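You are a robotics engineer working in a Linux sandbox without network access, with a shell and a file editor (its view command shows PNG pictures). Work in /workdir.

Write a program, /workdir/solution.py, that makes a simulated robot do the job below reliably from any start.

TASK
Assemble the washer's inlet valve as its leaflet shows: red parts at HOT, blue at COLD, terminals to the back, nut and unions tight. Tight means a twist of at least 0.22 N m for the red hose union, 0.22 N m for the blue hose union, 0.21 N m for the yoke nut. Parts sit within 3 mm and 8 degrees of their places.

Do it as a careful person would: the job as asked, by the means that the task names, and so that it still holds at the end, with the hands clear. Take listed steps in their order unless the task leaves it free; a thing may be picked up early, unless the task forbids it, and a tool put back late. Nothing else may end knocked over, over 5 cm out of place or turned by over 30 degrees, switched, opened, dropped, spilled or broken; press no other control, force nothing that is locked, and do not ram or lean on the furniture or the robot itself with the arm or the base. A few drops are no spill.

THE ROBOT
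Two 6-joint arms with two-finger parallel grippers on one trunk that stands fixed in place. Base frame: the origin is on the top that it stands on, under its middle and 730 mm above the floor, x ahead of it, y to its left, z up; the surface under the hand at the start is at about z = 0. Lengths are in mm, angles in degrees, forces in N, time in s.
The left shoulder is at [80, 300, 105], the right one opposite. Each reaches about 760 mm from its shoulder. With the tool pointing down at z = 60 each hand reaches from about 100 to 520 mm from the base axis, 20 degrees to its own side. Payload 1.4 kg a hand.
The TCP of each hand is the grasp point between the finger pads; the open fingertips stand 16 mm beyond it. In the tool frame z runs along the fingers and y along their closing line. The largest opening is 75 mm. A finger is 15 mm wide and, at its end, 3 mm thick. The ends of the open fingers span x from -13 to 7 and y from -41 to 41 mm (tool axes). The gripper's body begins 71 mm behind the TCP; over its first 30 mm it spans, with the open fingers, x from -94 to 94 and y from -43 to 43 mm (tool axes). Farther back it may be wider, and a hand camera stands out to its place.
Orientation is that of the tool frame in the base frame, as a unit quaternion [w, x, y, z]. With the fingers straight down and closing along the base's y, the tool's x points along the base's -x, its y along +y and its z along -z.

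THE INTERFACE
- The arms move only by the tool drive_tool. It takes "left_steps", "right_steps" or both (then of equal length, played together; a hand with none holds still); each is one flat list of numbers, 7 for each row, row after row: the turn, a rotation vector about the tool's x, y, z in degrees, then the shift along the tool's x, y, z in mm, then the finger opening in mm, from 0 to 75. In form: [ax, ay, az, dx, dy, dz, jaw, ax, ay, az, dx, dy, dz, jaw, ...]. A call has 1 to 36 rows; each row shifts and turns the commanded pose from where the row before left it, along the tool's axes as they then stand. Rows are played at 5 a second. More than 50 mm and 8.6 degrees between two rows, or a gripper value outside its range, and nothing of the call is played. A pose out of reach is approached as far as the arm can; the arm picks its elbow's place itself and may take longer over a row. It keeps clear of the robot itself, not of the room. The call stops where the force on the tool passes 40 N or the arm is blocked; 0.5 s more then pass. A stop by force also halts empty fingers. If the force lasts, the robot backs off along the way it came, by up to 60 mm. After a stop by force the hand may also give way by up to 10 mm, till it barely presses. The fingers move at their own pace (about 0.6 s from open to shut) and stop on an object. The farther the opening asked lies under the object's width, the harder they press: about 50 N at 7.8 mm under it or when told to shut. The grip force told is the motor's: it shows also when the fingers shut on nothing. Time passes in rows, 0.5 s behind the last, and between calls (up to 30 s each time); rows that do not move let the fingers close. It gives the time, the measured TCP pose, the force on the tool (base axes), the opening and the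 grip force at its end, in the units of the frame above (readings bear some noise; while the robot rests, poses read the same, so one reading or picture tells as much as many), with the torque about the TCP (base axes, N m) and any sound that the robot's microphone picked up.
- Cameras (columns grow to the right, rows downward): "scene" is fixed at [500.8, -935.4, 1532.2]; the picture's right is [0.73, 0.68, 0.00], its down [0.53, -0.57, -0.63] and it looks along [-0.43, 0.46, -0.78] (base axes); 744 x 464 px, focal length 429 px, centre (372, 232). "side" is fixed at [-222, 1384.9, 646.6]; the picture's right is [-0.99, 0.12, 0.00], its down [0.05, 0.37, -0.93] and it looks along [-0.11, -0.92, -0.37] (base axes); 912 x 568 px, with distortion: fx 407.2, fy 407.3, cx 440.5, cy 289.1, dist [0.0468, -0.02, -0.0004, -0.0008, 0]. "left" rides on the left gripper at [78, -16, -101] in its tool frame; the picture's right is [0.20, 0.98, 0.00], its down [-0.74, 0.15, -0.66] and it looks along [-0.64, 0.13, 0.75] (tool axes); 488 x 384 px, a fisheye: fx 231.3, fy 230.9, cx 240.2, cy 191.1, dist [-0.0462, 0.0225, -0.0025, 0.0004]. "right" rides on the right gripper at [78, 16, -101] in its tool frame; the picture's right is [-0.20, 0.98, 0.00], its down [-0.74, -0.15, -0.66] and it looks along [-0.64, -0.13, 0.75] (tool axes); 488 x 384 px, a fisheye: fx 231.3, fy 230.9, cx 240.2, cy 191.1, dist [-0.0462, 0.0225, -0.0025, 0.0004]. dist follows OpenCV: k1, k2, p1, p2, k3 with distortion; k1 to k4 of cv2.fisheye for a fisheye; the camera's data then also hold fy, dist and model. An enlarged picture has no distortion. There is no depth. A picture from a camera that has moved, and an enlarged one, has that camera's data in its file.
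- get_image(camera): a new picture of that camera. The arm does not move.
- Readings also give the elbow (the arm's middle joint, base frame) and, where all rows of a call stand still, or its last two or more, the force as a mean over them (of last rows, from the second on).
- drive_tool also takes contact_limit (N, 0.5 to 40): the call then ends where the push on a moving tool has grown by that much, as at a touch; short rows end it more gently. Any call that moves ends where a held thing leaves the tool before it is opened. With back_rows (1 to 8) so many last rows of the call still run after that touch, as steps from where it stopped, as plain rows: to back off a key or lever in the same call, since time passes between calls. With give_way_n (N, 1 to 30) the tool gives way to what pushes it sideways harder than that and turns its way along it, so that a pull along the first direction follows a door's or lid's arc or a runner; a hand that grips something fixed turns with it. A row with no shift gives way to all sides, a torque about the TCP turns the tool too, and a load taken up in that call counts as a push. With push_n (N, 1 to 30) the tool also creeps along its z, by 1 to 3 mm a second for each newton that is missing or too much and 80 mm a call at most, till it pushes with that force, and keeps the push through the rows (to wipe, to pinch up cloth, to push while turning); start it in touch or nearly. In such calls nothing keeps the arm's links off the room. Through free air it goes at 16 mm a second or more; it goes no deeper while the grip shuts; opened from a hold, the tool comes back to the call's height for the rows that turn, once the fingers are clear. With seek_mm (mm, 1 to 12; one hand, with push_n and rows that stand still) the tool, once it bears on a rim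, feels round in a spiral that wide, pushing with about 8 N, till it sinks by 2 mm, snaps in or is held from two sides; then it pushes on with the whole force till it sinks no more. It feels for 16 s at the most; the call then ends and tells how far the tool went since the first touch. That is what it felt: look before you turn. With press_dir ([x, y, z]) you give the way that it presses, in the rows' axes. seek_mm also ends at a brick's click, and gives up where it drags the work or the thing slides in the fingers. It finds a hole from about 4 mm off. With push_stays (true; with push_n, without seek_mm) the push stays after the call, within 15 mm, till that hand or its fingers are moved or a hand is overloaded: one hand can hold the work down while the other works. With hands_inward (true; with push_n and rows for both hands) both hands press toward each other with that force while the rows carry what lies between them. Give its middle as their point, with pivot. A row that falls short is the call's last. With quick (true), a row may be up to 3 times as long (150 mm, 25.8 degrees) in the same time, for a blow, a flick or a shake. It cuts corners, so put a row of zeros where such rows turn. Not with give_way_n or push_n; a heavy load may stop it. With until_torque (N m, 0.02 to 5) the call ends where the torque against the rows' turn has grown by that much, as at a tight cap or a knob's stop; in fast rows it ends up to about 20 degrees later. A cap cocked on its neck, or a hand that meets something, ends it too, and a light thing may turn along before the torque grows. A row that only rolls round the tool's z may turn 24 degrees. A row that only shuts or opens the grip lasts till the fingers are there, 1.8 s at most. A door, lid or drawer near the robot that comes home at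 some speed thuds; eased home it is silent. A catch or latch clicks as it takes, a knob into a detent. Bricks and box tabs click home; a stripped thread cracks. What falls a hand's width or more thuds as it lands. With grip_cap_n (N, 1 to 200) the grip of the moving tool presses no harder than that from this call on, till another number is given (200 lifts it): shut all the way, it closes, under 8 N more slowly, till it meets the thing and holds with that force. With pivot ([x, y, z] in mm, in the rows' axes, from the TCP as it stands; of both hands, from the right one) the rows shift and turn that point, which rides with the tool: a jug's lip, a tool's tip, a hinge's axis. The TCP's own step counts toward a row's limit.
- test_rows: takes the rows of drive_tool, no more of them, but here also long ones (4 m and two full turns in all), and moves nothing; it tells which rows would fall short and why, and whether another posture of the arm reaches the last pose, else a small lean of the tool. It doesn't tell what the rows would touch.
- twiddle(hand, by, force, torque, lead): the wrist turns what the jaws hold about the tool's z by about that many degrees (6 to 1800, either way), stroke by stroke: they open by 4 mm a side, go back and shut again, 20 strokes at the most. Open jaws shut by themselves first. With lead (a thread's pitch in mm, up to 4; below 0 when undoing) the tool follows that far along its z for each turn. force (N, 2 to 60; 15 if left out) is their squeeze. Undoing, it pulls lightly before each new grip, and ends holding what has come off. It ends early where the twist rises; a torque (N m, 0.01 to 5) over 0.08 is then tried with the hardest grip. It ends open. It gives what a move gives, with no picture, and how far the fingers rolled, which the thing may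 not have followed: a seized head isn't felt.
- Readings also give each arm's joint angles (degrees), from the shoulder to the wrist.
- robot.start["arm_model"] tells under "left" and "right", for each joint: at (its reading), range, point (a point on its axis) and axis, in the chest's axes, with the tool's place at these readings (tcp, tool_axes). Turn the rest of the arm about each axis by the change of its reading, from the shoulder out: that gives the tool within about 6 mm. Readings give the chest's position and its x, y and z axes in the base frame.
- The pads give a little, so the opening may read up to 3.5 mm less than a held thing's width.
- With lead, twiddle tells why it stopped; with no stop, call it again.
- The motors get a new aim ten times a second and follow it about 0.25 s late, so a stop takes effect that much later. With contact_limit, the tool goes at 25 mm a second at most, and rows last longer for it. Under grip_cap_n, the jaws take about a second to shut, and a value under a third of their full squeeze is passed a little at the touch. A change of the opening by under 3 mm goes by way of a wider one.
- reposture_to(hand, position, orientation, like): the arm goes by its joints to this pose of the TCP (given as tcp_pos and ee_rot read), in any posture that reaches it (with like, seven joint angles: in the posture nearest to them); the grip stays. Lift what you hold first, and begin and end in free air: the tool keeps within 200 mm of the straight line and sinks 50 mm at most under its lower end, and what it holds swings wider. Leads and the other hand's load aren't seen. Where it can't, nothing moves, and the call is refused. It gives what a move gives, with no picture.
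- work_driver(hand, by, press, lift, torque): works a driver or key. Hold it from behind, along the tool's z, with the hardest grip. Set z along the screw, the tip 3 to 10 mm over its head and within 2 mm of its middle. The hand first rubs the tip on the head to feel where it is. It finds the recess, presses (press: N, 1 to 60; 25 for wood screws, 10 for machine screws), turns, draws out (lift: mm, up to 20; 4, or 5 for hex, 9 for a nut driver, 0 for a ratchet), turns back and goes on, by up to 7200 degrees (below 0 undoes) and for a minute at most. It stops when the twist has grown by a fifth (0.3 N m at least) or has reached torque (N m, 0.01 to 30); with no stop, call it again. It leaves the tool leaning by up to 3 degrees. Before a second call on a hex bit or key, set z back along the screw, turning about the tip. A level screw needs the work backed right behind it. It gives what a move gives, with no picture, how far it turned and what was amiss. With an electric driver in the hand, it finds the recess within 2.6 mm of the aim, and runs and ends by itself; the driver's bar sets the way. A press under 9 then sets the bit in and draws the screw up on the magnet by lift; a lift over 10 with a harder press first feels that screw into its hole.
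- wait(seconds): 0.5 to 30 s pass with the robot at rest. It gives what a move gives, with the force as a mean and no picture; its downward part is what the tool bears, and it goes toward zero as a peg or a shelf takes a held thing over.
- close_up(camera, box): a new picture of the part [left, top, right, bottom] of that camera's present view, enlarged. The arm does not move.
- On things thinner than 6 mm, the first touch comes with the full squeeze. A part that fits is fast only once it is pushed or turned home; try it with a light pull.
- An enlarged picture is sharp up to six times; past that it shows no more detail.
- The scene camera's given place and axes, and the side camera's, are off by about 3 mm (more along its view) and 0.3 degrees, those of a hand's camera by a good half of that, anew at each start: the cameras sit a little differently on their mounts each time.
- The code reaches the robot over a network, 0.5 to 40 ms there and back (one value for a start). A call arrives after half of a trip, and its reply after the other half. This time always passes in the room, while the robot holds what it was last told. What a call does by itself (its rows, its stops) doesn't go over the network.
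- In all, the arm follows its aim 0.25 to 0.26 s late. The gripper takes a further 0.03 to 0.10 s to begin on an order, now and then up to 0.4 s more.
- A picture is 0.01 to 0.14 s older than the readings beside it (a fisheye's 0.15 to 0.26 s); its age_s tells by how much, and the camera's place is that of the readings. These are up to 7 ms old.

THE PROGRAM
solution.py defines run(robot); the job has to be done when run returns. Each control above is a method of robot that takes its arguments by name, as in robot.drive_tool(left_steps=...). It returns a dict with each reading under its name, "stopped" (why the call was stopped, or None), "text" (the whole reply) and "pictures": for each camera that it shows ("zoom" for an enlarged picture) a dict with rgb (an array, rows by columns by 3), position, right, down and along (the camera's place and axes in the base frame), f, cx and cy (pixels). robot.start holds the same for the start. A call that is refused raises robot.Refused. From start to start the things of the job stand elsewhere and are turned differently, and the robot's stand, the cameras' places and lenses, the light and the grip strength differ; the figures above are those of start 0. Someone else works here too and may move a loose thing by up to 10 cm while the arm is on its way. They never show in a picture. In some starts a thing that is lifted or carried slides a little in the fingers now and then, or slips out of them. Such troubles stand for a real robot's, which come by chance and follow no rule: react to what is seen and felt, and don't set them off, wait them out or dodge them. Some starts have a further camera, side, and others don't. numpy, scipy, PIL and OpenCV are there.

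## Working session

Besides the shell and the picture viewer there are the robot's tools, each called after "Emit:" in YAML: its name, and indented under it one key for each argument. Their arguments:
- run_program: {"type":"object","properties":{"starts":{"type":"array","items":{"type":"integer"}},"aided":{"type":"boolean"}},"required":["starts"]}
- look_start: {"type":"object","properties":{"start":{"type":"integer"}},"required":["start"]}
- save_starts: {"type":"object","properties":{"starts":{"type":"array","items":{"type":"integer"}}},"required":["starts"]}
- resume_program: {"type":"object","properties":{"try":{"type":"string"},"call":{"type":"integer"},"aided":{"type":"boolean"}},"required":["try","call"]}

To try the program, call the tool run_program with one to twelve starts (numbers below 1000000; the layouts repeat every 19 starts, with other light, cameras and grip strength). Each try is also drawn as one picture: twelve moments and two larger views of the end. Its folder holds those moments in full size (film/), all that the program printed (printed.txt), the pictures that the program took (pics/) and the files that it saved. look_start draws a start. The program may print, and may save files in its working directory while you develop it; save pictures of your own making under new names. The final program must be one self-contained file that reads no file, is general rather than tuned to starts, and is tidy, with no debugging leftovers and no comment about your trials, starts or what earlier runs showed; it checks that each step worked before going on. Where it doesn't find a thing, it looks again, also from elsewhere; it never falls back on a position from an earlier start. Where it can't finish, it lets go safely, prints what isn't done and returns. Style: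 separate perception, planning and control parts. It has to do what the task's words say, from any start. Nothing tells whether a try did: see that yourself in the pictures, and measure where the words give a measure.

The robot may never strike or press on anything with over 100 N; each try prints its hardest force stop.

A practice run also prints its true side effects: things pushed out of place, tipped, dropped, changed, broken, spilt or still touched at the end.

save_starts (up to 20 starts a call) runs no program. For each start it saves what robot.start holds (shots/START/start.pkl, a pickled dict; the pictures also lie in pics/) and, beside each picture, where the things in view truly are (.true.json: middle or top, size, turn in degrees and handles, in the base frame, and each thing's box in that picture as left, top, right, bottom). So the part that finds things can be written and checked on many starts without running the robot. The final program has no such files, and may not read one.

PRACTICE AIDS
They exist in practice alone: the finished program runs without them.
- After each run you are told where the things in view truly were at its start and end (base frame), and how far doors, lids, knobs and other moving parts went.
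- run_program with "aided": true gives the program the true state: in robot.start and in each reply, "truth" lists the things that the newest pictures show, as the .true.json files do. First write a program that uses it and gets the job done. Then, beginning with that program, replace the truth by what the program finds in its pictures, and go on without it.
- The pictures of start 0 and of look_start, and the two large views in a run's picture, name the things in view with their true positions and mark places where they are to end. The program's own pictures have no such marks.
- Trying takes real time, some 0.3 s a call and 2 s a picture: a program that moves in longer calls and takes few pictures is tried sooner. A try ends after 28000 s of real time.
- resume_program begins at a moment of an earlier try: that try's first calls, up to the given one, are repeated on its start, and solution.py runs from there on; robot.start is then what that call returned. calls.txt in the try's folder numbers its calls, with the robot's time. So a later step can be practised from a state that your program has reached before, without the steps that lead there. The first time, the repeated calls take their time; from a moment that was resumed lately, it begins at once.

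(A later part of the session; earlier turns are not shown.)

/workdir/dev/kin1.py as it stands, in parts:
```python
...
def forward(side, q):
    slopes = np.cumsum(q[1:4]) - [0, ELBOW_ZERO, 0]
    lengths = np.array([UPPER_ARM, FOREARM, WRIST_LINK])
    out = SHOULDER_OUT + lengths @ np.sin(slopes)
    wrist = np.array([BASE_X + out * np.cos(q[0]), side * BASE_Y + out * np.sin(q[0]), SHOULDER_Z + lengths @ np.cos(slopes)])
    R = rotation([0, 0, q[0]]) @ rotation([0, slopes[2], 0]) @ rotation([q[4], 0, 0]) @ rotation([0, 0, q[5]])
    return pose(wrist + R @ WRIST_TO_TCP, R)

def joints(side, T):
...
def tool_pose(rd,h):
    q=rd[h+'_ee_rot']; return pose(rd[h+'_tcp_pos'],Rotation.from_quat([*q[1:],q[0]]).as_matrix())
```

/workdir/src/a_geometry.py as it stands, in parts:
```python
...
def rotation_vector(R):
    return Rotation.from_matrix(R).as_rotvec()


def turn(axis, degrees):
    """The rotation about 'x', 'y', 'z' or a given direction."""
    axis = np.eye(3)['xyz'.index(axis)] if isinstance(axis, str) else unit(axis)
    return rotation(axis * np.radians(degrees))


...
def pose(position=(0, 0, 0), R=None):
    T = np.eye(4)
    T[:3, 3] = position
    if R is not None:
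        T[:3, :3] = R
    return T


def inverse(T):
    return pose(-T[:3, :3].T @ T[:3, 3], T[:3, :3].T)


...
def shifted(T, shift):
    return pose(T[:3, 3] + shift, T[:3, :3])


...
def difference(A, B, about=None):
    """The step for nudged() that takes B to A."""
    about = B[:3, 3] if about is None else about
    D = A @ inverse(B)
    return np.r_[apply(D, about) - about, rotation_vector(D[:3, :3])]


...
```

Emit:
run_program:
  starts: [0]

```text
start 0: the program ran to its end; ended at 205 s after 197 calls; force stops 0; side effects: none; picture: runs/008_start0/film.png
truly, at the start (base frame, mm): diaphragm middle [455.0, 284.0, 20.0], turned -36.0 degrees; plunger middle [325.0, 370.0, 26.0], turned 4.0 degrees; plunger guide middle [389.0, 226.0, 35.0], turned 58.0 degrees; red coil middle [423.0, -367.0, 29.0], turned 56.0 degrees; strainer middle [501.0, 231.0, 28.0], turned -145.0 degrees; hose washer middle [289.0, 210.0, 22.0], turned -90.0 degrees; diaphragm middle [204.0, -210.0, 14.0], turned 95.0 degrees; plunger middle [219.0, -300.0, 26.0], turned -147.0 degrees; plunger guide middle [503.0, -315.0, 35.0], turned -152.0 degrees; blue coil middle [401.0, 397.0, 29.0], turned 174.0 degrees; strainer middle [300.0, -319.0, 28.0], turned -165.0 degrees; hose washer middle [289.0, -170.0, 22.0], turned -90.0 degrees; coil yoke middle [279.0, 95.0, 22.0], turned -90.0 degrees; red hose union middle [409.0, -291.0, 35.0], turned -130.0 degrees; blue hose union middle [195.0, 231.0, 28.0], turned 125.0 degrees; yoke nut middle [275.0, -17.0, 21.0], turned -105.0 degrees
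truly, at the end (base frame, mm): diaphragm middle [455.0, 284.0, 20.0], turned -36.0 degrees; plunger middle [325.0, 370.0, 26.0], turned 4.0 degrees; plunger guide middle [389.0, 226.0, 35.0], turned 58.0 degrees; red coil middle [423.0, -367.0, 29.0], turned 56.0 degrees; strainer middle [501.0, 231.0, 28.0], turned -145.0 degrees; hose washer middle [289.0, 210.0, 22.0], turned -90.0 degrees; diaphragm middle [204.0, -210.0, 14.0], turned 95.0 degrees; plunger middle [219.0, -300.0, 26.0], turned -147.0 degrees; plunger guide middle [503.0, -315.0, 35.0], turned -152.0 degrees; blue coil middle [401.0, 397.0, 29.0], turned 174.0 degrees; strainer middle [300.0, -319.0, 28.0], turned -165.0 degrees; hose washer middle [289.0, -170.0, 22.0], turned -90.0 degrees; coil yoke middle [279.0, 95.0, 22.0], turned -90.0 degrees; red hose union middle [409.0, -291.0, 35.0], turned -130.0 degrees; blue hose union middle [195.0, 231.0, 28.0], turned 125.0 degrees; yoke nut middle [275.0, -17.0, 21.0], turned -105.0 degrees
.37  7.08 -4.04  0.35  1.28] F [-0.5, -0.4, -0.6] [0.04, -0.01, -0.02] t 171.8 None 2.49
away err [-2.22 11.42 -7.49] dq [ 1.14 -3.61  7.72 -4.38  0.24  0.89] F [-5.3, 3.0, -3.0] [0.0, -0.04, 0.04] t 173.0 None 0.82
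pre err [-3.82 11.96 -8.23] dq [ 1.1  -4.08  8.47 -4.54  0.65  1.26] F [5.6, -3.1, 3.1] [0.01, 0.1, -0.03] t 174.1 None 0.54
fromabove err [-0.6 10.9 -6.6] dq [ 1.04 -3.39  7.11 -4.35 -0.07  0.79] F [0.9, -1.1, 0.9] [0.04, 0.02, 0.01] t 175.7 None 0.76
away err [-2.64 10.26 -9.76] dq [ 1.09 -2.61  6.15 -3.51  0.65  0.95] F [3.9, -3.2, 1.7] [0.01, 0.05, 0.0] t 177.0 None 0.58
plain err [-0.6 11.5 -6.7] dq [ 1.07 -3.14  6.69 -3.91 -0.03  1.27] F [-5.3, 2.6, -2.8] [0.01, -0.03, -0.01] t 178.4 None 0.59
away err [-0.56 12.44 -7.77] dq [ 1.23 -4.92 10.29 -5.84  0.19  1.31] F [-4.0, 2.4, -3.2] [0.05, -0.06, 0.01] t 179.9 None 0.65
pre err [-2.8 11.3 -9.6] dq [ 1.24 -3.23  7.42 -4.06  0.81  1.04] F [4.6, -3.2, 2.7] [-0.03, 0.06, 0.0] t 181.5 None 0.66
dither err [-1.  11.2 -6.7] dq [ 1.21 -3.06  6.54 -3.74  0.51  1.31] F [-4.2, 3.2, -2.6] [0.03, -0.01, -0.01] t 187.0 None 2.73
away err [-2.3  12.76 -8.8 ] dq [ 1.27 -3.02  6.85 -3.62  0.19  1.04] F [-3.1, 1.4, -2.1] [0.03, -0.02, 0.03] t 188.2 None 0.57
pre err [ -3.72  11.06 -10.13] dq [ 1.06 -3.96  8.7  -4.81  0.8   1.3 ] F [-1.2, 1.5, -1.4] [-0.04, 0.01, -0.05] t 189.5 None 0.59
fromabove err [-1.1 11.6 -6.8] dq [ 1.06 -3.31  6.99 -4.05 -0.09  0.93] F [-6.3, 2.2, -3.0] [0.03, -0.07, 0.0] t 191.1 None 0.66
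away err [-1.65 12.51 -8.16] dq [ 1.22 -4.44  9.38 -5.27  0.4   1.59] F [-2.9, 0.7, -2.0] [0.02, -0.02, -0.02] t 192.2 None 0.73
plain err [-3.  10.6 -8.7] dq [ 1.14 -3.27  7.3  -4.02  0.71  0.73] F [4.5, -1.8, 2.2] [-0.04, 0.04, 0.02] t 193.4 None 0.53
away err [-2.79 12.07 -8.66] dq [ 1.04 -2.23  5.29 -2.57 -0.23  0.97] F [4.0, -2.4, 1.5] [0.07, 0.02, 0.07] t 194.7 None 0.61
pre err [-1.3 10.3 -6.3] dq [ 1.02 -3.71  7.57 -4.68  0.33  1.3 ] F [-3.1, 1.7, -0.9] [-0.01, 0.01, -0.05] t 196.1 None 0.62
dither err [-2.1 11.7 -8.9] dq [ 1.12 -3.21  7.24 -4.02  0.32  1.26] F [4.2, -2.5, 1.7] [0.02, 0.03, 0.01] t 201.6 None 2.52
away err [-1.37 10.84 -9.17] dq [ 1.18 -3.03  6.85 -4.16  0.66  1.64] F [5.0, -2.6, 1.2] [-0.02, -0.01, -0.02] t 202.8 None 0.96
pre err [-3.42 12.46 -7.23] dq [ 1.03 -4.11  8.31 -4.45  0.18  1.05] F [-1.1, 0.4, -0.1] [0.06, 0.03, 0.04] t 203.9 None 0.67
fromabove err [-1.2 11.7 -6.1] dq [ 1.16 -3.36  6.91 -3.97  0.14  0.85] F [0.1, -1.8, 1.8] [0.04, 0.02, 0.01] t 205.5 None 0.89
```

```bash
cd /workdir && head -60 runs/008_start0/printed.txt; head -8 runs/008_start0/calls.txt
```

```text
up err [-0.2 10.7 -7.3] dq [ 1.69 -1.28  3.54 -2.64  0.31  1.81] F [-4.1, 0.5, -2.6] [-0.04, -0.02, -0.03] t 1.4 None 0.72
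go err [-1.8  9.8 -6.1] dq [ 1.07 -2.91  6.16 -3.43  0.5   0.58] F [-5.3, 2.4, -2.8] [-0.05, 0.04, 0.0] t 3.5 None 1.03
rest err [-1.8  9.7 -5.9] dq [ 1.06 -2.88  6.07 -3.37  0.5   0.57] F [-3.1, 1.8, -1.1] [-0.05, 0.03, -0.01] t 4.7 None 0.45
rest err [-1.8  9.7 -5.9] dq [ 1.06 -2.88  6.07 -3.37  0.5   0.57] F [-2.5, 1.7, -1.4] [0.0, 0.02, 0.01] t 5.8 None 0.56
rest err [-1.8  9.7 -5.9] dq [ 1.06 -2.88  6.07 -3.37  0.5   0.57] F [-3.2, 1.5, -1.8] [-0.02, 0.02, 0.05] t 7.0 None 0.8
rest10 err [-1.6  9.6 -6.1] dq [ 1.06 -2.82  6.01 -3.37  0.51  0.68] F [-1.2, 0.5, -0.6] [-0.04, 0.01, -0.02] t 18.3 None 0.56
j0 1 err [-1.63  9.86 -6.2 ] dq [ 1.09 -2.88  6.13 -3.44  0.53  0.68] F [-0.6, 0.1, 0.5] [0.0, 0.05, 0.01] t 19.0 None 0.51
j0 2 err [-1.87  9.31 -6.2 ] dq [ 1.02 -2.86  6.09 -3.42  0.54  0.68] F [-1.7, -0.8, -0.1] [-0.01, 0.02, 0.03] t 19.8 None 0.45
j0 3 err [-1.8   9.67 -7.3 ] dq [ 1.03 -2.78  6.21 -3.48  0.49  0.79] F [1.9, -0.9, 0.7] [-0.03, 0.08, 0.01] t 20.5 None 0.34
j0 4 err [-1.63  9.52 -7.2 ] dq [ 1.03 -2.71  6.07 -3.41  0.52  0.86] F [-4.1, 1.2, -1.3] [-0.01, 0.01, 0.02] t 21.3 None 0.36
j0 5 err [-1.87 10.08 -7.4 ] dq [ 1.03 -2.97  6.54 -3.7   0.41  0.96] F [1.1, -0.8, 1.4] [-0.02, 0.02, 0.02] t 22.0 None 0.33
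j0 6 err [-0.9   9.53 -6.1 ] dq [ 1.07 -2.72  5.86 -3.41  0.53  1.06] F [-4.0, 1.8, -1.2] [-0.04, 0.0, 0.03] t 22.8 None 0.33
j0 7 err [-1.13  8.99 -6.1 ] dq [ 0.99 -2.69  5.82 -3.39  0.53  1.06] F [-3.8, 0.7, -1.1] [-0.05, 0.01, 0.04] t 23.5 None 0.58
j0 8 err [-1.06  9.44 -6.4 ] dq [ 1.01 -2.86  6.17 -3.65  0.38  0.93] F [-0.5, 0.5, 0.3] [0.03, 0.0, 0.0] t 24.3 None 0.43
j0 7 err [-1.03  9.69 -6.2 ] dq [ 1.03 -2.88  6.15 -3.61  0.36  0.88] F [1.4, 0.1, 0.9] [-0.01, 0.02, -0.01] t 25.0 None 0.36
j0 6 err [-1.3  10.33 -7.2 ] dq [ 1.16 -2.72  6.08 -3.39  0.59  0.99] F [2.4, -1.0, 1.7] [0.01, 0.01, 0.0] t 25.8 None 0.33
j0 5 err [-0.97 10.88 -7.2 ] dq [ 1.24 -2.72  6.08 -3.39  0.59  0.99] F [2.6, -0.7, 1.8] [0.0, 0.04, 0.01] t 26.5 None 0.32
j0 4 err [-0.43 10.52 -6.8 ] dq [ 1.21 -2.81  6.18 -3.64  0.5   0.93] F [-2.5, 1.6, -1.0] [-0.01, 0.01, -0.01] t 27.3 None 0.33
j0 3 err [-0.8  10.27 -6.4 ] dq [ 1.15 -2.84  6.13 -3.55  0.47  0.9 ] F [1.0, -0.2, 0.5] [0.01, 0.0, 0.02] t 28.0 None 0.45
j0 2 err [-0.47 10.81 -6.5 ] dq [ 1.23 -2.85  6.16 -3.58  0.47  0.9 ] F [-0.5, 0.3, 0.1] [-0.03, -0.01, -0.04] t 28.8 None 0.57
j0 1 err [ 0.07 10.26 -6.3 ] dq [ 1.22 -2.79  6.04 -3.65  0.54  0.92] F [-3.5, 2.6, -1.7] [0.01, -0.06, -0.04] t 29.5 None 0.34
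j0 0 err [ 0.4 10.7 -6.3] dq [ 1.29 -2.77  6.02 -3.64  0.54  0.91] F [-3.5, 2.7, -1.7] [0.03, -0.05, -0.01] t 30.3 None 0.39
j0 -1 err [-0.06 11.24 -7.7 ] dq [ 1.29 -2.76  6.28 -3.67  0.52  1.2 ] F [3.1, -1.3, 1.1] [0.01, 0.01, 0.02] t 31.0 None 0.4
j0 -2 err [-0.03 10.89 -7.4 ] dq [ 1.24 -2.68  6.08 -3.56  0.48  1.08] F [-2.5, 1.6, -1.9] [-0.02, -0.02, 0.04] t 31.8 None 0.41
j0 -3 err [ 0.01 11.13 -7.2 ] dq [ 1.3  -2.88  6.38 -3.79  0.55  1.04] F [2.8, -0.7, 2.0] [-0.01, 0.03, 0.02] t 32.5 None 0.38
j0 -4 err [-0.65 11.67 -8.5 ] dq [ 1.29 -2.89  6.66 -3.81  0.49  1.08] F [3.9, -2.4, 2.2] [0.02, -0.01, 0.01] t 33.3 None 0.42
j0 -5 err [-0.42 11.51 -8.5 ] dq [ 1.28 -2.8   6.52 -3.75  0.47  1.1 ] F [0.6, 0.4, -1.5] [-0.02, 0.04, 0.0] t 34.0 None 0.55
j0 -6 err [-0.08 12.05 -8.4 ] dq [ 1.36 -2.8   6.49 -3.72  0.47  1.1 ] F [0.6, 1.0, 0.3] [-0.01, -0.01, -0.04] t 34.8 None 0.33
j0 -7 err [ 0.46 10.79 -6.6 ] dq [ 1.26 -2.68  5.92 -3.53  0.51  1.17] F [-4.6, 3.8, -2.4] [0.01, -0.07, 0.02] t 35.5 None 0.34
j0 -8 err [ 0.61 10.53 -6.1 ] dq [ 1.23 -2.71  5.88 -3.57  0.44  1.07] F [-4.5, 2.3, -2.5] [-0.01, -0.01, -0.01] t 36.3 None 0.33
back err [-0.4 10.9 -7.2] dq [ 1.22 -2.9   6.4  -3.77  0.5   1.21] F [4.9, -4.5, 2.0] [0.02, 0.06, 0.0] t 37.2 None 0.4
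j1 1 err [-0.75 11.13 -7.69] dq [ 1.24 -2.87  6.46 -3.71  0.56  1.23] F [1.2, -1.3, -0.1] [0.02, 0.01, -0.01] t 38.0 None 0.32
j1 2 err [-0.51 10.47 -6.38] dq [ 1.18 -2.71  5.91 -3.4   0.56  1.27] F [-2.1, 0.3, 0.2] [0.0, 0.0, -0.02] t 38.7 None 0.37
j1 3 err [-0.36 10.9  -5.67] dq [ 1.24 -2.8   5.9  -3.38  0.56  1.22] F [0.3, -0.8, 1.5] [-0.01, 0.01, -0.01] t 39.5 None 0.59
j1 4 err [-1.51 11.23 -7.26] dq [ 1.18 -3.01  6.57 -3.66  0.5   1.25] F [1.9, -1.2, 1.6] [0.02, 0.0, 0.02] t 40.2 None 0.33
j1 5 err [-1.56 11.26 -6.75] dq [ 1.18 -3.09  6.6  -3.68  0.5   1.25] F [1.8, -1.2, 0.9] [-0.01, -0.01, 0.02] t 41.0 None 0.33
j1 6 err [-0.51 10.89 -6.54] dq [ 1.2  -3.    6.45 -3.81  0.46  1.17] F [-6.5, 4.0, -3.4] [0.0, -0.03, -0.01] t 41.7 None 0.32
j1 7 err [-0.46 10.82 -5.73] dq [ 1.23 -3.08  6.41 -3.81  0.6   1.32] F [-2.6, 1.4, -0.9] [-0.01, 0.01, 0.02] t 42.5 None 0.31
j1 8 err [-0.9  10.75 -5.72] dq [ 1.21 -3.15  6.5  -3.82  0.62  1.29] F [0.3, 0.9, 1.0] [0.02, -0.01, -0.01] t 43.2 None 0.31
j1 7 err [-0.86 10.72 -6.43] dq [ 1.21 -3.08  6.54 -3.84  0.62  1.29] F [0.5, -0.4, 0.7] [0.05, 0.02, -0.02] t 44.0 None 0.31
j1 6 err [-0.81 10.59 -6.84] dq [ 1.19 -2.97  6.45 -3.78  0.62  1.28] F [-0.6, -0.2, 0.3] [0.01, 0.0, 0.01] t 44.7 None 0.59
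j1 5 err [-0.76 10.56 -7.45] dq [ 1.19 -2.89  6.45 -3.78  0.62  1.28] F [0.0, 0.1, 0.0] [-0.01, -0.03, 0.0] t 45.5 None 0.35
j1 4 err [-0.41 10.43 -7.06] dq [ 1.19 -2.79  6.2  -3.66  0.59  1.28] F [-3.2, 2.2, -3.0] [-0.01, -0.03, -0.02] t 46.2 None 0.34
j1 3 err [ 0.14 10.1  -5.57] dq [ 1.13 -2.64  5.63 -3.35  0.4   1.25] F [-2.9, 0.2, -0.5] [-0.03, -0.02, 0.0] t 47.0 None 0.32
j1 2 err [-0.81 10.97 -8.58] dq [ 1.21 -2.52  6.06 -3.36  0.54  1.28] F [4.3, -1.9, 1.5] [0.01, 0.04, 0.01] t 47.7 None 0.39
j1 1 err [-1.15 10.93 -8.59] dq [ 1.21 -2.71  6.37 -3.56  0.63  1.3 ] F [4.5, -3.0, 1.5] [0.0, 0.0, -0.02] t 48.5 None 0.31
j1 0 err [-0.7 11.4 -9.2] dq [ 1.26 -2.55  6.24 -3.46  0.51  1.22] F [-0.6, -0.3, -2.0] [0.02, -0.01, 0.02] t 49.2 None 0.32
j1 -1 err [-0.45 10.97 -8.61] dq [ 1.24 -2.62  6.25 -3.59  0.56  1.23] F [0.4, 0.2, -1.9] [-0.02, 0.0, 0.0] t 50.0 None 0.56
j1 -2 err [-0.39 10.83 -9.12] dq [ 1.23 -2.52  6.19 -3.55  0.56  1.22] F [-1.0, 0.0, -2.0] [-0.03, -0.01, 0.02] t 50.7 None 0.33
j1 -3 err [-0.34 11.1  -8.93] dq [ 1.26 -2.58  6.23 -3.57  0.54  1.24] F [1.0, -0.8, -1.3] [-0.01, -0.02, 0.02] t 51.5 None 0.33
j1 -4 err [-0.28 11.06 -9.44] dq [ 1.26 -2.49  6.2  -3.54  0.54  1.24] F [1.5, -0.5, -1.0] [-0.05, -0.01, 0.0] t 52.2 None 0.33
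j1 -5 err [ 0.38 10.93 -8.95] dq [ 1.31 -2.49  6.11 -3.62  0.61  1.28] F [-0.1, 0.5, -1.0] [-0.01, 0.01, 0.03] t 53.0 None 0.42
j1 -6 err [-0.07 10.79 -8.66] dq [ 1.26 -2.46  5.98 -3.44  0.59  1.24] F [-1.7, 1.1, -1.7] [-0.03, -0.04, 0.0] t 53.7 None 0.4
j1 -7 err [-0.01 11.06 -9.07] dq [ 1.29 -2.41  5.98 -3.41  0.6   1.27] F [0.0, 0.0, -1.4] [0.01, -0.04, 0.01] t 54.5 None 0.34
j1 -8 err [-1.15 11.42 -8.38] dq [ 1.24 -2.93  6.66 -3.73  0.53  1.25] F [2.8, -1.3, -0.3] [-0.01, -0.03, 0.0] t 55.2 None 0.63
back err [-1.  10.9 -5.8] dq [ 1.16 -3.09  6.4  -3.68  0.47  1.27] F [-3.7, 2.2, -1.7] [-0.02, 0.0, -0.02] t 56.0 None 0.34
j2 1 err [-1.95 11.14 -7.61] dq [ 1.15 -3.34  7.19 -4.1   0.52  1.25] F [2.5, -1.4, 1.8] [0.03, -0.01, -0.04] t 56.7 None 0.43
j2 2 err [-1.7  10.99 -7.11] dq [ 1.15 -3.34  7.09 -4.1   0.52  1.25] F [2.5, -1.2, 0.8] [-0.01, 0.04, 0.02] t 57.5 None 0.43
j2 3 err [-2.34 11.23 -8.82] dq [ 1.12 -3.31  7.4  -4.18  0.49  1.23] F [4.1, -2.2, 2.7] [0.01, 0.01, 0.02] t 58.2 None 0.38
j2 4 err [-0.59 10.78 -6.83] dq [ 1.22 -2.96  6.41 -3.79  0.6   1.31] F [-4.4, 3.0, -1.9] [0.0, -0.01, 0.01] t 59.0 None 0.34
1 1.4 s drive_tool
2 3.5 s drive_tool
3 4.7 s drive_tool
4 5.8 s drive_tool
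5 7.0 s drive_tool
6 17.5 s wait
7 18.3 s drive_tool
8 19.0 s drive_tool
```

```bash
cd /workdir && sed -n 60,160p runs/008_start0/printed.txt | cut -c1-130
```

```text
j2 4 err [-0.59 10.78 -6.83] dq [ 1.22 -2.96  6.41 -3.79  0.6   1.31] F [-4.4, 3.0, -1.9] [0.0, -0.01, 0.01] t 59.0 None 0.34
j2 5 err [-0.23 10.62 -6.34] dq [ 1.17 -3.04  6.46 -3.93  0.45  1.29] F [-3.3, 1.4, -1.3] [-0.02, 0.02, 0.01] t 59.7 None 0.34
j2 6 err [-1.38 11.16 -7.45] dq [ 1.21 -3.02  6.62 -3.76  0.57  1.27] F [3.3, -1.9, 2.1] [0.06, 0.05, 0.0] t 60.5 None 0.55
j2 7 err [-1.22 10.9  -7.16] dq [ 1.19 -3.04  6.6  -3.82  0.56  1.25] F [-0.1, 0.4, 0.0] [-0.02, 0.01, -0.03] t 61.2 None 0.36
j2 8 err [-1.27 10.95 -7.77] dq [ 1.2  -3.08  6.8  -3.97  0.59  1.26] F [2.3, -1.8, 2.5] [0.02, 0.04, 0.0] t 62.0 None 0.34
j2 7 err [-0.52 11.1  -6.86] dq [ 1.26 -2.87  6.26 -3.65  0.58  1.32] F [-3.8, 1.9, -1.1] [-0.06, 0.03, 0.0] t 62.7 None 0.34
j2 6 err [-0.58 10.86 -6.95] dq [ 1.22 -2.88  6.31 -3.69  0.52  1.18] F [-5.2, 2.5, -2.1] [-0.03, -0.04, -0.03] t 63.5 None 0.35
j2 5 err [-0.43 10.72 -6.74] dq [ 1.18 -2.99  6.45 -3.86  0.48  1.29] F [-3.9, 1.9, -2.8] [-0.03, 0.0, 0.04] t 64.2 None 0.33
j2 4 err [-0.29 10.28 -6.33] dq [ 1.14 -2.73  5.93 -3.5   0.47  1.26] F [-3.6, 1.9, -1.9] [0.01, -0.01, -0.01] t 65.0 None 0.33
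j2 3 err [-1.14 10.93 -8.02] dq [ 1.18 -2.73  6.28 -3.51  0.53  1.25] F [3.1, -2.9, 1.7] [0.01, 0.04, 0.01] t 65.7 None 0.58
j2 2 err [-0.9  10.69 -7.71] dq [ 1.15 -2.8   6.34 -3.64  0.47  1.26] F [-3.1, 2.1, -2.5] [-0.01, 0.01, -0.02] t 66.5 None 0.32
j2 1 err [-0.35 10.84 -6.61] dq [ 1.24 -2.67  5.88 -3.35  0.56  1.22] F [0.3, -0.4, 0.0] [-0.01, 0.04, 0.02] t 67.2 None 0.36
j2 0 err [-0.6 11.1 -7.2] dq [ 1.19 -2.8   6.22 -3.55  0.41  1.2 ] F [-1.2, 1.1, -0.1] [0.03, 0.05, -0.03] t 68.0 None 0.34
j2 -1 err [-0.85 11.15 -7.59] dq [ 1.18 -2.78  6.26 -3.51  0.4   1.19] F [-0.7, 0.8, -1.4] [0.0, 0.0, 0.01] t 68.7 None 0.33
j2 -2 err [-1.3  11.51 -7.69] dq [ 1.19 -2.83  6.36 -3.45  0.41  1.2 ] F [5.4, -3.5, 2.6] [0.01, 0.06, -0.02] t 69.5 None 0.34
j2 -3 err [-1.15 10.86 -7.78] dq [ 1.17 -2.6   6.01 -3.25  0.53  1.27] F [-1.9, 1.9, -0.6] [-0.01, 0.02, 0.02] t 70.2 None 0.34
j2 -4 err [-1.3  10.92 -7.78] dq [ 1.15 -2.67  6.12 -3.3   0.49  1.26] F [-2.5, 2.5, -1.9] [0.01, 0.01, -0.01] t 71.0 None 0.56
j2 -5 err [-1.55 11.57 -8.67] dq [ 1.23 -3.11  7.05 -3.95  0.55  1.21] F [-2.0, 1.2, -2.0] [0.0, -0.02, 0.04] t 71.7 None 0.33
j2 -6 err [-0.79 11.12 -7.87] dq [ 1.26 -2.87  6.5  -3.69  0.65  1.26] F [-2.4, 1.8, -2.4] [0.0, -0.02, 0.01] t 72.5 None 0.32
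j2 -7 err [-1.04 11.27 -8.27] dq [ 1.25 -3.01  6.81 -3.88  0.62  1.25] F [-3.2, 0.1, -1.6] [-0.02, -0.03, 0.01] t 73.2 None 0.38
j2 -8 err [-0.79 11.23 -6.66] dq [ 1.2  -2.95  6.36 -3.57  0.43  1.23] F [-4.5, 2.4, -2.6] [0.01, 0.01, -0.02] t 74.0 None 0.32
back err [-1.9 11.5 -8.1] dq [ 1.19 -3.29  7.21 -4.07  0.53  1.29] F [-4.1, 2.9, -1.9] [0.01, -0.05, 0.0] t 74.7 None 0.34
j3 1 err [-1.38 11.26 -7.66] dq [ 1.16 -3.32  7.18 -4.18  0.41  1.28] F [3.4, -1.6, 1.2] [0.0, 0.04, 0.06] t 75.5 None 0.33
j3 2 err [-1.07 10.82 -5.82] dq [ 1.15 -3.01  6.27 -3.56  0.47  1.27] F [-2.8, 1.4, -2.1] [-0.03, 0.02, -0.02] t 76.2 None 0.54
j3 3 err [-0.75 10.37 -5.89] dq [ 1.13 -3.13  6.5  -3.87  0.46  1.24] F [0.6, -0.3, 1.2] [-0.02, -0.01, 0.0] t 77.0 None 0.36
j3 4 err [-1.63 11.23 -7.95] dq [ 1.17 -3.26  7.14 -4.1   0.47  1.25] F [4.4, -1.3, 1.0] [0.0, 0.03, 0.01] t 77.7 None 0.35
j3 5 err [-1.12 11.09 -7.72] dq [ 1.2  -3.2   7.01 -4.11  0.53  1.38] F [3.4, -1.5, 1.5] [-0.02, 0.0, -0.03] t 78.5 None 0.35
j3 6 err [-1.1  10.85 -6.1 ] dq [ 1.14 -3.14  6.53 -3.77  0.41  1.24] F [-5.0, 3.1, -2.9] [-0.01, -0.06, -0.01] t 79.2 None 0.32
j3 7 err [-1.68 11.   -7.57] dq [ 1.11 -3.18  6.91 -3.93  0.39  1.29] F [4.1, -2.3, 1.4] [-0.02, 0.0, -0.02] t 80.0 None 0.33
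j3 8 err [-1.36 10.86 -7.65] dq [ 1.13 -3.2   6.98 -4.06  0.42  1.3 ] F [6.9, -3.8, 3.0] [-0.02, 0.04, 0.02] t 80.7 None 0.33
j3 7 err [-1.78 11.1  -7.27] dq [ 1.12 -3.2   6.88 -3.87  0.39  1.3 ] F [-1.4, 1.5, -1.2] [-0.03, -0.02, -0.02] t 81.5 None 0.57
j3 6 err [-1.1  10.95 -5.7 ] dq [ 1.17 -2.95  6.13 -3.42  0.44  1.23] F [-4.4, 1.6, -2.5] [-0.01, -0.01, -0.04] t 82.2 None 0.33
j3 5 err [-1.92 11.49 -6.62] dq [ 1.22 -2.94  6.28 -3.3   0.62  1.36] F [1.6, -1.1, 1.0] [-0.01, 0.02, -0.03] t 83.0 None 0.33
j3 4 err [-1.93 11.23 -6.85] dq [ 1.14 -2.78  6.08 -3.15  0.45  1.33] F [-4.6, 4.0, -2.9] [0.0, 0.01, -0.04] t 83.7 None 0.34
j3 3 err [-1.95 12.27 -8.49] dq [ 1.29 -2.96  6.73 -3.54  0.56  1.32] F [3.5, -1.8, 1.2] [-0.02, 0.02, 0.0] t 84.5 None 0.4
j3 2 err [-2.27 11.52 -8.82] dq [ 1.06 -2.92  6.73 -3.57  0.24  1.3 ] F [3.5, -1.9, 0.9] [-0.02, 0.03, 0.02] t 85.2 None 0.39
j3 1 err [-2.08 11.66 -8.16] dq [ 1.11 -2.92  6.58 -3.47  0.29  1.23] F [5.9, -3.6, 1.9] [0.03, -0.01, 0.03] t 86.0 None 0.37
j3 0 err [-2.8 12.  -8.6] dq [ 1.1  -2.92  6.66 -3.35  0.28  1.22] F [0.7, 0.1, 0.2] [0.02, 0.01, 0.0] t 86.7 None 0.56
j3 -1 err [-2.12 12.54 -8.14] dq [ 1.22 -3.03  6.76 -3.51  0.34  1.24] F [5.8, -3.8, 2.0] [0.05, 0.04, 0.0] t 87.5 None 0.36
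j3 -2 err [-2.23 12.18 -7.59] dq [ 1.2  -2.88  6.38 -3.21  0.43  1.32] F [-0.5, 0.5, -0.4] [0.04, 0.07, -0.04] t 88.2 None 0.39
j3 -3 err [-2.74 12.62 -7.84] dq [ 1.2  -2.98  6.58 -3.22  0.4   1.32] F [-1.4, 1.1, -0.8] [0.0, 0.0, 0.01] t 89.0 None 0.38
j3 -4 err [-2.06 12.36 -8.79] dq [ 1.22 -3.21  7.21 -3.92  0.39  1.26] F [5.9, -3.4, 2.1] [0.04, 0.03, 0.02] t 89.7 None 0.33
j3 -5 err [-1.47 12.   -7.55] dq [ 1.23 -2.98  6.56 -3.55  0.45  1.26] F [-2.0, 1.2, -1.5] [0.03, -0.01, 0.01] t 90.5 None 0.34
j3 -6 err [-1.79 12.34 -8.91] dq [ 1.24 -3.08  7.03 -3.82  0.42  1.27] F [4.5, -2.8, 1.7] [0.02, 0.01, -0.02] t 91.2 None 0.36
j3 -7 err [-1.1  11.88 -6.87] dq [ 1.23 -3.08  6.6  -3.69  0.4   1.19] F [-3.9, 1.7, -1.0] [0.05, 0.02, 0.02] t 92.0 None 0.57
j3 -8 err [-1.81 12.32 -7.03] dq [ 1.23 -3.08  6.6  -3.49  0.4   1.19] F [-2.5, 2.6, -1.1] [0.02, 0.03, -0.03] t 92.7 None 0.34
back err [-0.7 11.  -7.3] dq [ 1.13 -3.39  7.25 -4.42  0.29  1.27] F [-3.9, 2.5, -2.7] [-0.07, -0.07, -0.05] t 93.6 None 0.38
j4 1 err [-1.39 11.39 -7.7 ] dq [ 1.07 -3.36  7.27 -4.24  0.14  1.31] F [2.1, -0.8, 0.4] [-0.02, -0.04, 0.02] t 94.3 None 0.33
j4 2 err [-0.79 11.99 -7.1 ] dq [ 1.24 -3.38  7.18 -4.22  0.29  1.19] F [-0.5, 0.3, -0.1] [0.03, -0.02, -0.01] t 95.1 None 0.37
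j4 3 err [-0.88 11.28 -6.61] dq [ 1.07 -3.28  6.9  -4.06  0.08  1.28] F [-3.7, 1.8, -2.6] [0.02, -0.04, -0.04] t 95.8 None 0.35
j4 4 err [-1.48 11.97 -7.92] dq [ 1.11 -3.22  7.05 -3.95  0.08  1.26] F [-3.1, 3.4, -2.4] [0.01, -0.03, -0.01] t 96.6 None 0.37
j4 5 err [-0.97 12.47 -7.63] dq [ 1.11 -3.29  7.11 -4.05 -0.15  1.26] F [-2.9, 2.0, -1.6] [0.03, -0.05, 0.01] t 97.3 None 0.6
j4 6 err [-0.86 12.06 -6.44] dq [ 1.14 -3.11  6.55 -3.66  0.02  1.26] F [-2.8, 0.2, -0.7] [0.0, -0.03, 0.03] t 98.1 None 0.37
j4 7 err [-1.45 12.05 -7.15] dq [ 1.11 -3.24  6.91 -3.83  0.08  1.3 ] F [1.0, -1.3, 1.6] [0.01, -0.03, -0.02] t 98.8 None 0.35
j4 8 err [-1.14 12.64 -7.16] dq [ 1.12 -3.25  6.93 -3.84 -0.11  1.31] F [1.7, -0.5, 0.8] [0.04, -0.01, 0.02] t 99.6 None 0.5
j4 7 err [-1.45 12.15 -7.15] dq [ 1.12 -3.25  6.93 -3.84  0.09  1.31] F [0.9, -1.3, 1.3] [0.05, -0.02, -0.01] t 100.3 None 0.36
j4 6 err [-1.16 12.46 -6.94] dq [ 1.26 -3.19  6.78 -3.74  0.31  1.3 ] F [0.3, 0.3, 0.0] [0.03, -0.03, 0.0] t 101.1 None 0.36
j4 5 err [-2.37 11.67 -8.03] dq [ 1.17 -3.3   7.19 -3.93  0.52  1.32] F [1.8, -0.5, 0.8] [0.03, 0.0, -0.03] t 101.8 None 0.44
j4 4 err [-1.88 11.67 -7.52] dq [ 1.24 -3.11  6.77 -3.67  0.62  1.3 ] F [-4.3, 1.1, -1.0] [0.01, 0.0, 0.03] t 102.6 None 0.67
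j4 3 err [-2.48 11.58 -7.81] dq [ 1.17 -3.33  7.2  -3.93  0.55  1.27] F [2.0, -0.9, 0.4] [0.0, 0.04, 0.01] t 103.3 None 0.4
j4 2 err [-2.79 11.09 -7.8 ] dq [ 1.17 -3.33  7.2  -3.93  0.75  1.27] F [2.3, -2.0, 1.4] [0.04, 0.05, 0.01] t 104.1 None 0.51
j4 1 err [-2.49 11.09 -7.8 ] dq [ 1.14 -3.15  6.9  -3.73  0.59  1.19] F [1.7, 1.0, 0.4] [-0.02, 0.04, -0.03] t 104.8 None 0.34
j4 0 err [-2.9 10.6 -7.8] dq [ 1.13 -3.18  6.94 -3.75  0.79  1.19] F [1.1, -0.5, 1.2] [0.01, 0.01, -0.03] t 105.6 None 0.33
j4 -1 err [-2.8  10.81 -7.9 ] dq [ 1.18 -3.3   7.16 -3.93  0.87  1.26] F [1.8, -0.9, 0.4] [-0.03, 0.06, 0.02] t 106.3 None 0.34
j4 -2 err [-2.61 11.31 -8.  ] dq [ 1.21 -3.2   7.02 -3.79  0.71  1.09] F [1.0, -0.6, 0.5] [0.02, 0.04, -0.03] t 107.1 None 0.39
j4 -3 err [-2.41 11.42 -8.11] dq [ 1.25 -3.27  7.17 -3.94  0.8   1.27] F [1.6, -0.9, 0.1] [-0.03, 0.04, 0.0] t 107.8 None 0.38
j4 -4 err [-1.81 11.12 -7.51] dq [ 1.33 -3.18  6.9  -3.88  0.98  1.23] F [-5.6, 3.0, -3.4] [-0.07, 0.02, 0.05] t 108.6 None 0.69
j4 -5 err [-2.32 10.53 -7.42] dq [ 1.2  -3.3   7.09 -4.02  0.9   1.19] F [1.8, -1.4, 0.9] [-0.01, 0.04, -0.01] t 109.3 None 0.49
j4 -6 err [-2.62 10.73 -7.63] dq [ 1.11 -3.25  7.03 -3.88  0.62  1.15] F [3.3, -1.8, 2.4] [-0.04, 0.06, 0.0] t 110.1 None 0.38
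j4 -7 err [-2.52 11.03 -7.84] dq [ 1.23 -3.29  7.14 -3.96  0.84  1.15] F [-0.9, 0.5, -1.2] [-0.05, 0.02, -0.03] t 110.8 None 0.36
j4 -8 err [-2.52 11.04 -7.96] dq [ 1.26 -3.26  7.11 -3.93  0.95  1.2 ] F [0.2, -0.9, 1.4] [0.01, 0.03, 0.01] t 111.6 None 0.39
back err [-1.6 12.3 -8.2] dq [ 1.22 -3.27  7.2  -4.03  0.31  1.25] F [1.9, -1.3, 0.5] [0.01, -0.03, 0.04] t 112.3 None 0.44
j5 1 err [-1.62 12.3  -8.2 ] dq [ 1.25 -3.26  7.18 -4.    0.29  0.84] F [0.4, -0.6, -0.2] [0.02, 0.01, 0.0] t 113.1 None 0.42
j5 2 err [-1.35 11.71 -6.9 ] dq [ 1.21 -3.15  6.73 -3.77  0.31  0.86] F [2.9, -1.5, 2.4] [0.01, 0.02, 0.04] t 113.8 None 0.4
j5 3 err [-1.67 12.12 -7.9 ] dq [ 1.23 -3.2   7.02 -3.88  0.26  0.73] F [-0.2, -0.2, 0.5] [0.0, -0.01, 0.02] t 114.6 None 0.68
j5 4 err [-1.7  12.02 -8.  ] dq [ 1.28 -3.22  7.07 -3.94  0.43  0.68] F [0.4, 0.3, 0.2] [0.03, -0.01, 0.03] t 115.3 None 0.52
j5 5 err [-1.32 11.93 -7.01] dq [ 1.26 -3.15  6.74 -3.76  0.35  0.74] F [-3.2, 1.6, -2.2] [-0.02, -0.05, 0.03] t 116.1 None 0.36
j5 6 err [-1.65 12.14 -8.01] dq [ 1.25 -3.15  6.96 -3.83  0.34  0.91] F [2.4, -1.1, 0.8] [0.02, 0.02, 0.06] t 116.8 None 0.45
j5 7 err [-1.78 11.95 -8.01] dq [ 1.25 -3.15  6.96 -3.83  0.34  0.61] F [2.2, -1.5, 0.4] [0.04, 0.0, 0.01] t 117.6 None 0.41
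j5 8 err [-2.61 12.16 -8.91] dq [ 1.14 -3.25  7.29 -3.9   0.26  1.06] F [3.4, -2.1, 1.2] [-0.01, 0.05, 0.04] t 118.3 None 0.43
j5 7 err [-2.58 12.35 -9.31] dq [ 1.12 -3.45  7.72 -4.24  0.21  1.25] F [3.8, -1.8, 1.3] [0.03, 0.01, -0.03] t 119.1 None 0.42
j5 6 err [-1.65 11.54 -8.31] dq [ 1.11 -3.2   7.11 -4.02  0.22  1.16] F [-2.2, 1.4, -1.5] [0.04, 0.02, -0.03] t 119.8 None 0.42
j5 5 err [-1.42 11.63 -8.21] dq [ 1.11 -3.15  7.01 -3.97  0.22  1.46] F [-1.0, 0.5, -1.7] [-0.02, 0.02, -0.01] t 120.6 None 0.57
j5 4 err [-1.   11.82 -7.1 ] dq [ 1.17 -3.19  6.84 -3.91  0.29  1.58] F [-5.7, 3.3, -4.2] [-0.01, -0.03, -0.04] t 121.3 None 0.37
j5 3 err [-0.87 11.82 -7.1 ] dq [ 1.24 -3.22  6.89 -3.98  0.49  1.66] F [0.8, 0.0, 0.9] [0.02, 0.02, -0.01] t 122.1 None 0.37
j5 2 err [-1.85 11.71 -8.4 ] dq [ 1.08 -3.18  7.09 -3.94  0.2   1.48] F [0.7, 0.4, -1.6] [-0.01, 0.01, 0.03] t 122.8 None 0.33
j5 1 err [-1.82 11.   -7.3 ] dq [ 1.08 -3.08  6.68 -3.7   0.32  1.17] F [3.5, -1.8, 2.1] [-0.01, 0.04, -0.02] t 123.9 None 0.44
j5 0 err [-1.9 11.2 -7.5] dq [ 1.06 -3.14  6.83 -3.79  0.32  1.46] F [1.9, -0.6, 1.7] [0.0, 0.0, 0.02] t 124.6 None 0.33
j5 -1 err [-1.88 11.1  -7.5 ] dq [ 1.07 -3.14  6.83 -3.8   0.4   1.6 ] F [-1.1, -0.2, -0.3] [-0.05, 0.0, -0.04] t 125.4 None 0.33
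j5 -2 err [-1.66 11.49 -7.4 ] dq [ 1.11 -3.13  6.8  -3.78  0.35  1.59] F [1.4, -1.3, 1.7] [0.02, 0.03, -0.03] t 126.1 None 0.34
j5 -3 err [-1.74 11.29 -7.5 ] dq [ 1.07 -3.14  6.84 -3.82  0.24  1.28] F [-0.5, 0.0, 0.0] [0.01, 0.01, -0.05] t 126.9 None 0.39
j5 -4 err [-1.72 11.49 -7.5 ] dq [ 1.06 -3.17  6.88 -3.83  0.24  1.57] F [-0.4, 0.1, -0.5] [-0.03, -0.01, -0.02] t 127.6 None 0.73
j5 -5 err [-2.   11.18 -7.21] dq [ 1.04 -3.22  6.89 -3.83  0.25  1.36] F [0.1, 0.2, 0.0] [0.0, 0.0, -0.05] t 128.4 None 0.38
j5 -6 err [-1.68 11.58 -7.21] dq [ 1.1  -3.04  6.59 -3.59  0.26  1.46] F [-1.1, 0.7, 0.0] [-0.02, 0.01, 0.0] t 129.1 None 0.33
j5 -7 err [-1.77 11.58 -7.21] dq [ 1.11 -3.11  6.71 -3.67  0.35  1.65] F [0.4, -0.7, -0.3] [-0.01, 0.02, 0.01] t 129.9 None 0.32
j5 -8 err [-1.35 12.28 -7.01] dq [ 1.24 -3.14  6.71 -3.68  0.43  1.59] F [3.1, -2.7, 2.2] [0.05, 0.04, 0.0] t 130.6 None 0.36
back err [-1.5 11.9 -7.6] dq [ 1.25 -3.04  6.67 -3.65  0.39  0.89] F [0.8, -0.7, 0.5] [0.0, 0.0, 0.05] t 131.4 None 0.46
away err [-1.61 11.49 -8.99] dq [ 1.29 -3.32  7.47 -4.23  0.82  1.4 ] F [6.4, -2.8, 2.8] [0.04, 0.02, 0.01] t 132.3 None 0.44
plain err [-1.7 11.9 -7.6] dq [ 1.15 -3.47  7.41 -4.25  0.18  0.95] F [-4.3, 1.6, -2.4] [-0.01, -0.03, 0.06] t 133.3 None 0.56
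away err [-1.95 12.54 -8.86] dq [ 1.23 -2.66  6.18 -3.49  0.14  0.87] F [5.0, -2.9, 1.0] [0.05, 0.07, 0.07] t 134.4 None 0.62
pre err [-1.4 10.4 -6.3] dq [ 1.06 -3.32  6.9  -4.07  0.43  1.32] F [-2.7, 2.3, -1.5] [-0.05, -0.03, -0.05] t 135.6 None 0.84
```

```bash
cd /workdir && cat src/a_geometry.py dev/kin1.py > solution.py && cat >> solution.py <<'EOF'
import time,pickle
np.set_printoptions(precision=2,suppress=True,linewidth=170)
DOWN=np.diag([-1.,1,-1])
def rows(poses,jaw):
    out=[]
    for A,B in zip(poses,poses[1:]):
        D=inverse(A)@B; out+=[*np.degrees(rotation_vector(D[:3,:3])),*D[:3,3],jaw]
    return [float(v) for v in out]
def run(robot):
    h='left';LOG=[]
    cmd=[tool_pose(robot.start,h)]
    def show(r,tag):
        T=tool_pose(r,h);d=difference(T,cmd[0])
        print(tag,'err',d[:3],np.degrees(d[3:]),'F',r['left_contact_force'],'t',r['t'],r['stopped'])
        LOG.append((tag,cmd[0],T,r)); return T
    def play(poses,tag,**kw):
        r=robot.drive_tool(left_steps=rows([cmd[0]]+poses,20),**kw); cmd[0]=poses[-1]
        return show(r,tag)
    def jm(T,tag):
        q0,q1=joints(1,cmd[0]),joints(1,T);n=int(np.abs(q1-q0).max()/0.07)+2
        return play([forward(1,q0+(q1-q0)*t) for t in np.linspace(0,1,n+1)[1:]],tag)
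    G=pose([530,300,100],turn('y',-20)@DOWN)
    G=pose([500,300,100],turn('y',-20)@DOWN)
    jm(G,'go')
    for i in range(8): play([shifted(cmd[0],[0,0,.01])],'tiny')
    for i in range(8): play([shifted(cmd[0],[0,0,-.1])],'z-.1')
    for i in range(8): play([shifted(cmd[0],[0,0,-.1])]*6,'z-.1 still5')
    for i in range(8): play([shifted(cmd[0],[0,0,-.1*k]) for k in range(1,9)],'8x z-.1')
    for i in range(8): play([shifted(cmd[0],[0,0,-.1])],'z-.1 limit',contact_limit=20)
    for i in range(8): play([shifted(cmd[0],[.3,0,0])],'x+.3')
    for i in range(8): play([shifted(cmd[0],[0,.3,0])],'y+.3')
    for i in range(8):
        play([shifted(cmd[0],[0,0,6])],'up6');play([shifted(cmd[0],[0,0,-k]) for k in range(1,7)],'down6')
    for i in range(8):
        play([shifted(cmd[0],[0,0,6])],'up6');play([shifted(cmd[0],[0,0,-6])],'down6 limit',contact_limit=20)
    for i in range(8):
        x,y,z,w=Rotation.from_matrix(cmd[0][:3,:3]).as_quat();cmd[0]=shifted(cmd[0],[0,0,.1])
        try: show(robot.reposture_to(hand=h,position=cmd[0][:3,3].tolist(),orientation=[w,x,y,z]),'repost')
        except robot.Refused as e: print(e)
    for i in range(4): play([shifted(cmd[0],[0,0,-.1])],'z-.1')
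    for i in range(4): play([shifted(cmd[0],[0,0,-.1])],'z-.1 quick',quick=True)
    for i in range(4): play([shifted(cmd[0],[0,0,-.1])],'z-.1 giveway',give_way_n=10)
    for i in range(3): print(play([cmd[0]]*3,'push',push_n=3) is None, LOG[-1][3]['text'][:300])
    pickle.dump(LOG,open('log.pkl','wb'))
EOF
```

```text
(no output)
```

Emit:
run_program:
  starts: [4]

```text
start 4: the program ran to its end; ended at 111 s after 112 calls; force stops 0; side effects: none; picture: runs/009_start4/film.png
truly, at the start (base frame, mm): diaphragm middle [226.0, 158.0, 20.0], turned 113.0 degrees; plunger middle [299.0, 161.0, 26.0], turned -87.0 degrees; plunger guide middle [537.0, 300.0, 35.0], turned -112.0 degrees; red coil middle [189.0, -215.0, 17.0], turned -65.0 degrees; strainer middle [201.0, 39.0, 16.0], turned 8.0 degrees; hose washer middle [289.0, 110.0, 22.0], turned -90.0 degrees; diaphragm middle [535.0, -369.0, 20.0], turned -168.0 degrees; plunger middle [528.0, -205.0, 26.0], turned 36.0 degrees; plunger guide middle [300.0, -416.0, 35.0], turned -30.0 degrees; blue coil middle [439.0, 328.0, 29.0], turned 129.0 degrees; strainer middle [217.0, -101.0, 28.0], turned -53.0 degrees; hose washer middle [289.0, -270.0, 22.0], turned -90.0 degrees; coil yoke middle [279.0, -5.0, 22.0], turned -90.0 degrees; red hose union middle [364.0, -405.0, 35.0], turned -70.0 degrees; blue hose union middle [252.0, 229.0, 35.0], turned 88.0 degrees; yoke nut middle [313.0, -155.0, 21.0], turned -105.0 degrees
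truly, at the end (base frame, mm): diaphragm middle [226.0, 158.0, 20.0], turned 113.0 degrees; plunger middle [299.0, 161.0, 26.0], turned -87.0 degrees; plunger guide middle [537.0, 300.0, 35.0], turned -112.0 degrees; red coil middle [189.0, -215.0, 17.0], turned -65.0 degrees; strainer middle [201.0, 39.0, 16.0], turned 8.0 degrees; hose washer middle [289.0, 110.0, 22.0], turned -90.0 degrees; diaphragm middle [535.0, -369.0, 20.0], turned -168.0 degrees; plunger middle [528.0, -205.0, 26.0], turned 36.0 degrees; plunger guide middle [300.0, -416.0, 35.0], turned -30.0 degrees; blue coil middle [439.0, 328.0, 29.0], turned 129.0 degrees; strainer middle [217.0, -101.0, 28.0], turned -53.0 degrees; hose washer middle [289.0, -270.0, 22.0], turned -90.0 degrees; coil yoke middle [279.0, -5.0, 22.0], turned -90.0 degrees; red hose union middle [364.0, -405.0, 35.0], turned -70.0 degrees; blue hose union middle [252.0, 229.0, 35.0], turned 88.0 degrees; yoke nut middle [313.0, -155.0, 21.0], turned -105.0 degrees
ne
repost err [-0.7  -0.4  -1.78] [0.11 0.3  0.02] F [4.1, 0.3, 1.2] t 96.6 None
repost err [-0.7  -0.4  -1.88] [0.11 0.3  0.02] F [3.9, -0.3, 1.6] t 97.3 None
repost err [-0.7  -0.4  -1.98] [0.11 0.3  0.02] F [4.5, -0.3, 0.0] t 98.1 None
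repost err [-0.2  -0.4  -1.38] [0.11 0.19 0.02] F [0.0, 0.1, -1.3] t 98.8 None
z-.1 err [-0.7  -0.1  -1.28] [0.11 0.19 0.02] F [2.4, -0.9, -0.5] t 99.5 None
z-.1 err [-0.7  -0.1  -1.18] [0.11 0.19 0.02] F [3.4, -0.1, 0.2] t 100.2 None
z-.1 err [-0.7  -0.1  -1.08] [0.11 0.19 0.02] F [3.5, 0.7, 0.7] t 100.9 None
z-.1 err [-0.7  -0.1  -0.88] [0.11 0.19 0.02] F [3.5, -0.4, -0.6] t 101.7 None
z-.1 quick err [-0.6  -0.8  -0.88] [ 0.13  0.19 -0.09] F [1.3, 0.4, -0.4] t 102.4 None
z-.1 quick err [ 0.8  -0.4   0.52] [ 0.11 -0.15  0.02] F [-3.2, 0.1, -0.9] t 103.1 None
z-.1 quick err [ 0.8  -0.4   0.62] [ 0.11 -0.15  0.02] F [-2.9, -0.2, -1.7] t 103.8 None
z-.1 quick err [ 0.6  -0.6   0.42] [ 0.13 -0.15 -0.09] F [2.5, 0.2, 2.0] t 104.5 None
z-.1 giveway err [ 0.5  -0.6   0.42] [ 0.13 -0.15 -0.09] F [1.1, 0.2, 1.9] t 105.3 None
z-.1 giveway err [ 0.5  -0.6   0.52] [ 0.13 -0.04 -0.09] F [0.2, 0.1, 1.0] t 106.0 None
z-.1 giveway err [ 0.5  -0.6   0.52] [ 0.13 -0.04 -0.09] F [1.6, -0.1, 1.0] t 106.7 None
z-.1 giveway err [ 0.5  -0.6   0.62] [ 0.13 -0.04 -0.09] F [1.2, 0.3, 0.6] t 107.4 None
push err [ 1.3  -0.9  -1.68] [ 0.13 -0.15 -0.09] F [-0.1, 0.1, 1.7] t 108.5 None
False t: 108.5
left_tcp_pos: [503.7, 301.5, 89.2]
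left_ee_rot: [0.175, 0.001, 0.985, 0.001]
left_contact_force: [-0.1, 0.1, 1.7]
left_mean force: [0.07, -0.04, 1.45]
left_ft_torque: [0.0, 0.0, -0.01]
left_gripper_width: 20.3
left_finger_force: 0.0
left_joint angles: [-0.2, 29.6, 0.0, 75.2, 55.1, 90.0, -0.
push err [ 2.9  -0.3  -5.78] [ 0.11 -0.04  0.02] F [-2.8, -0.2, -0.4] t 109.7 None
False t: 109.7
left_tcp_pos: [505.3, 302.1, 85.1]
left_ee_rot: [0.174, 0.0, 0.985, 0.001]
left_contact_force: [-2.8, -0.2, -0.4]
left_mean force: [-1.98, 0.1, 0.84]
left_ft_torque: [0.01, 0.03, 0.0]
left_gripper_width: 20.3
left_finger_force: 0.2
left_joint angles: [-0.2, 30.1, 0.0, 75.4, 54.5, 90.0, -0.3
push err [ 3.5  -0.6  -9.58] [ 0.13  0.08 -0.09] F [-3.6, 0.5, -0.8] t 110.8 None
False t: 110.8
left_tcp_pos: [505.9, 301.8, 81.3]
left_ee_rot: [0.173, 0.001, 0.985, 0.001]
left_contact_force: [-3.6, 0.5, -0.8]
left_mean force: [-1.55, 0.01, 0.79]
left_ft_torque: [0.0, 0.01, 0.0]
left_gripper_width: 20.3
left_finger_force: 0.1
left_joint angles: [-0.2, 30.4, 0.0, 75.8, 53.9, 90.0, -0.
```

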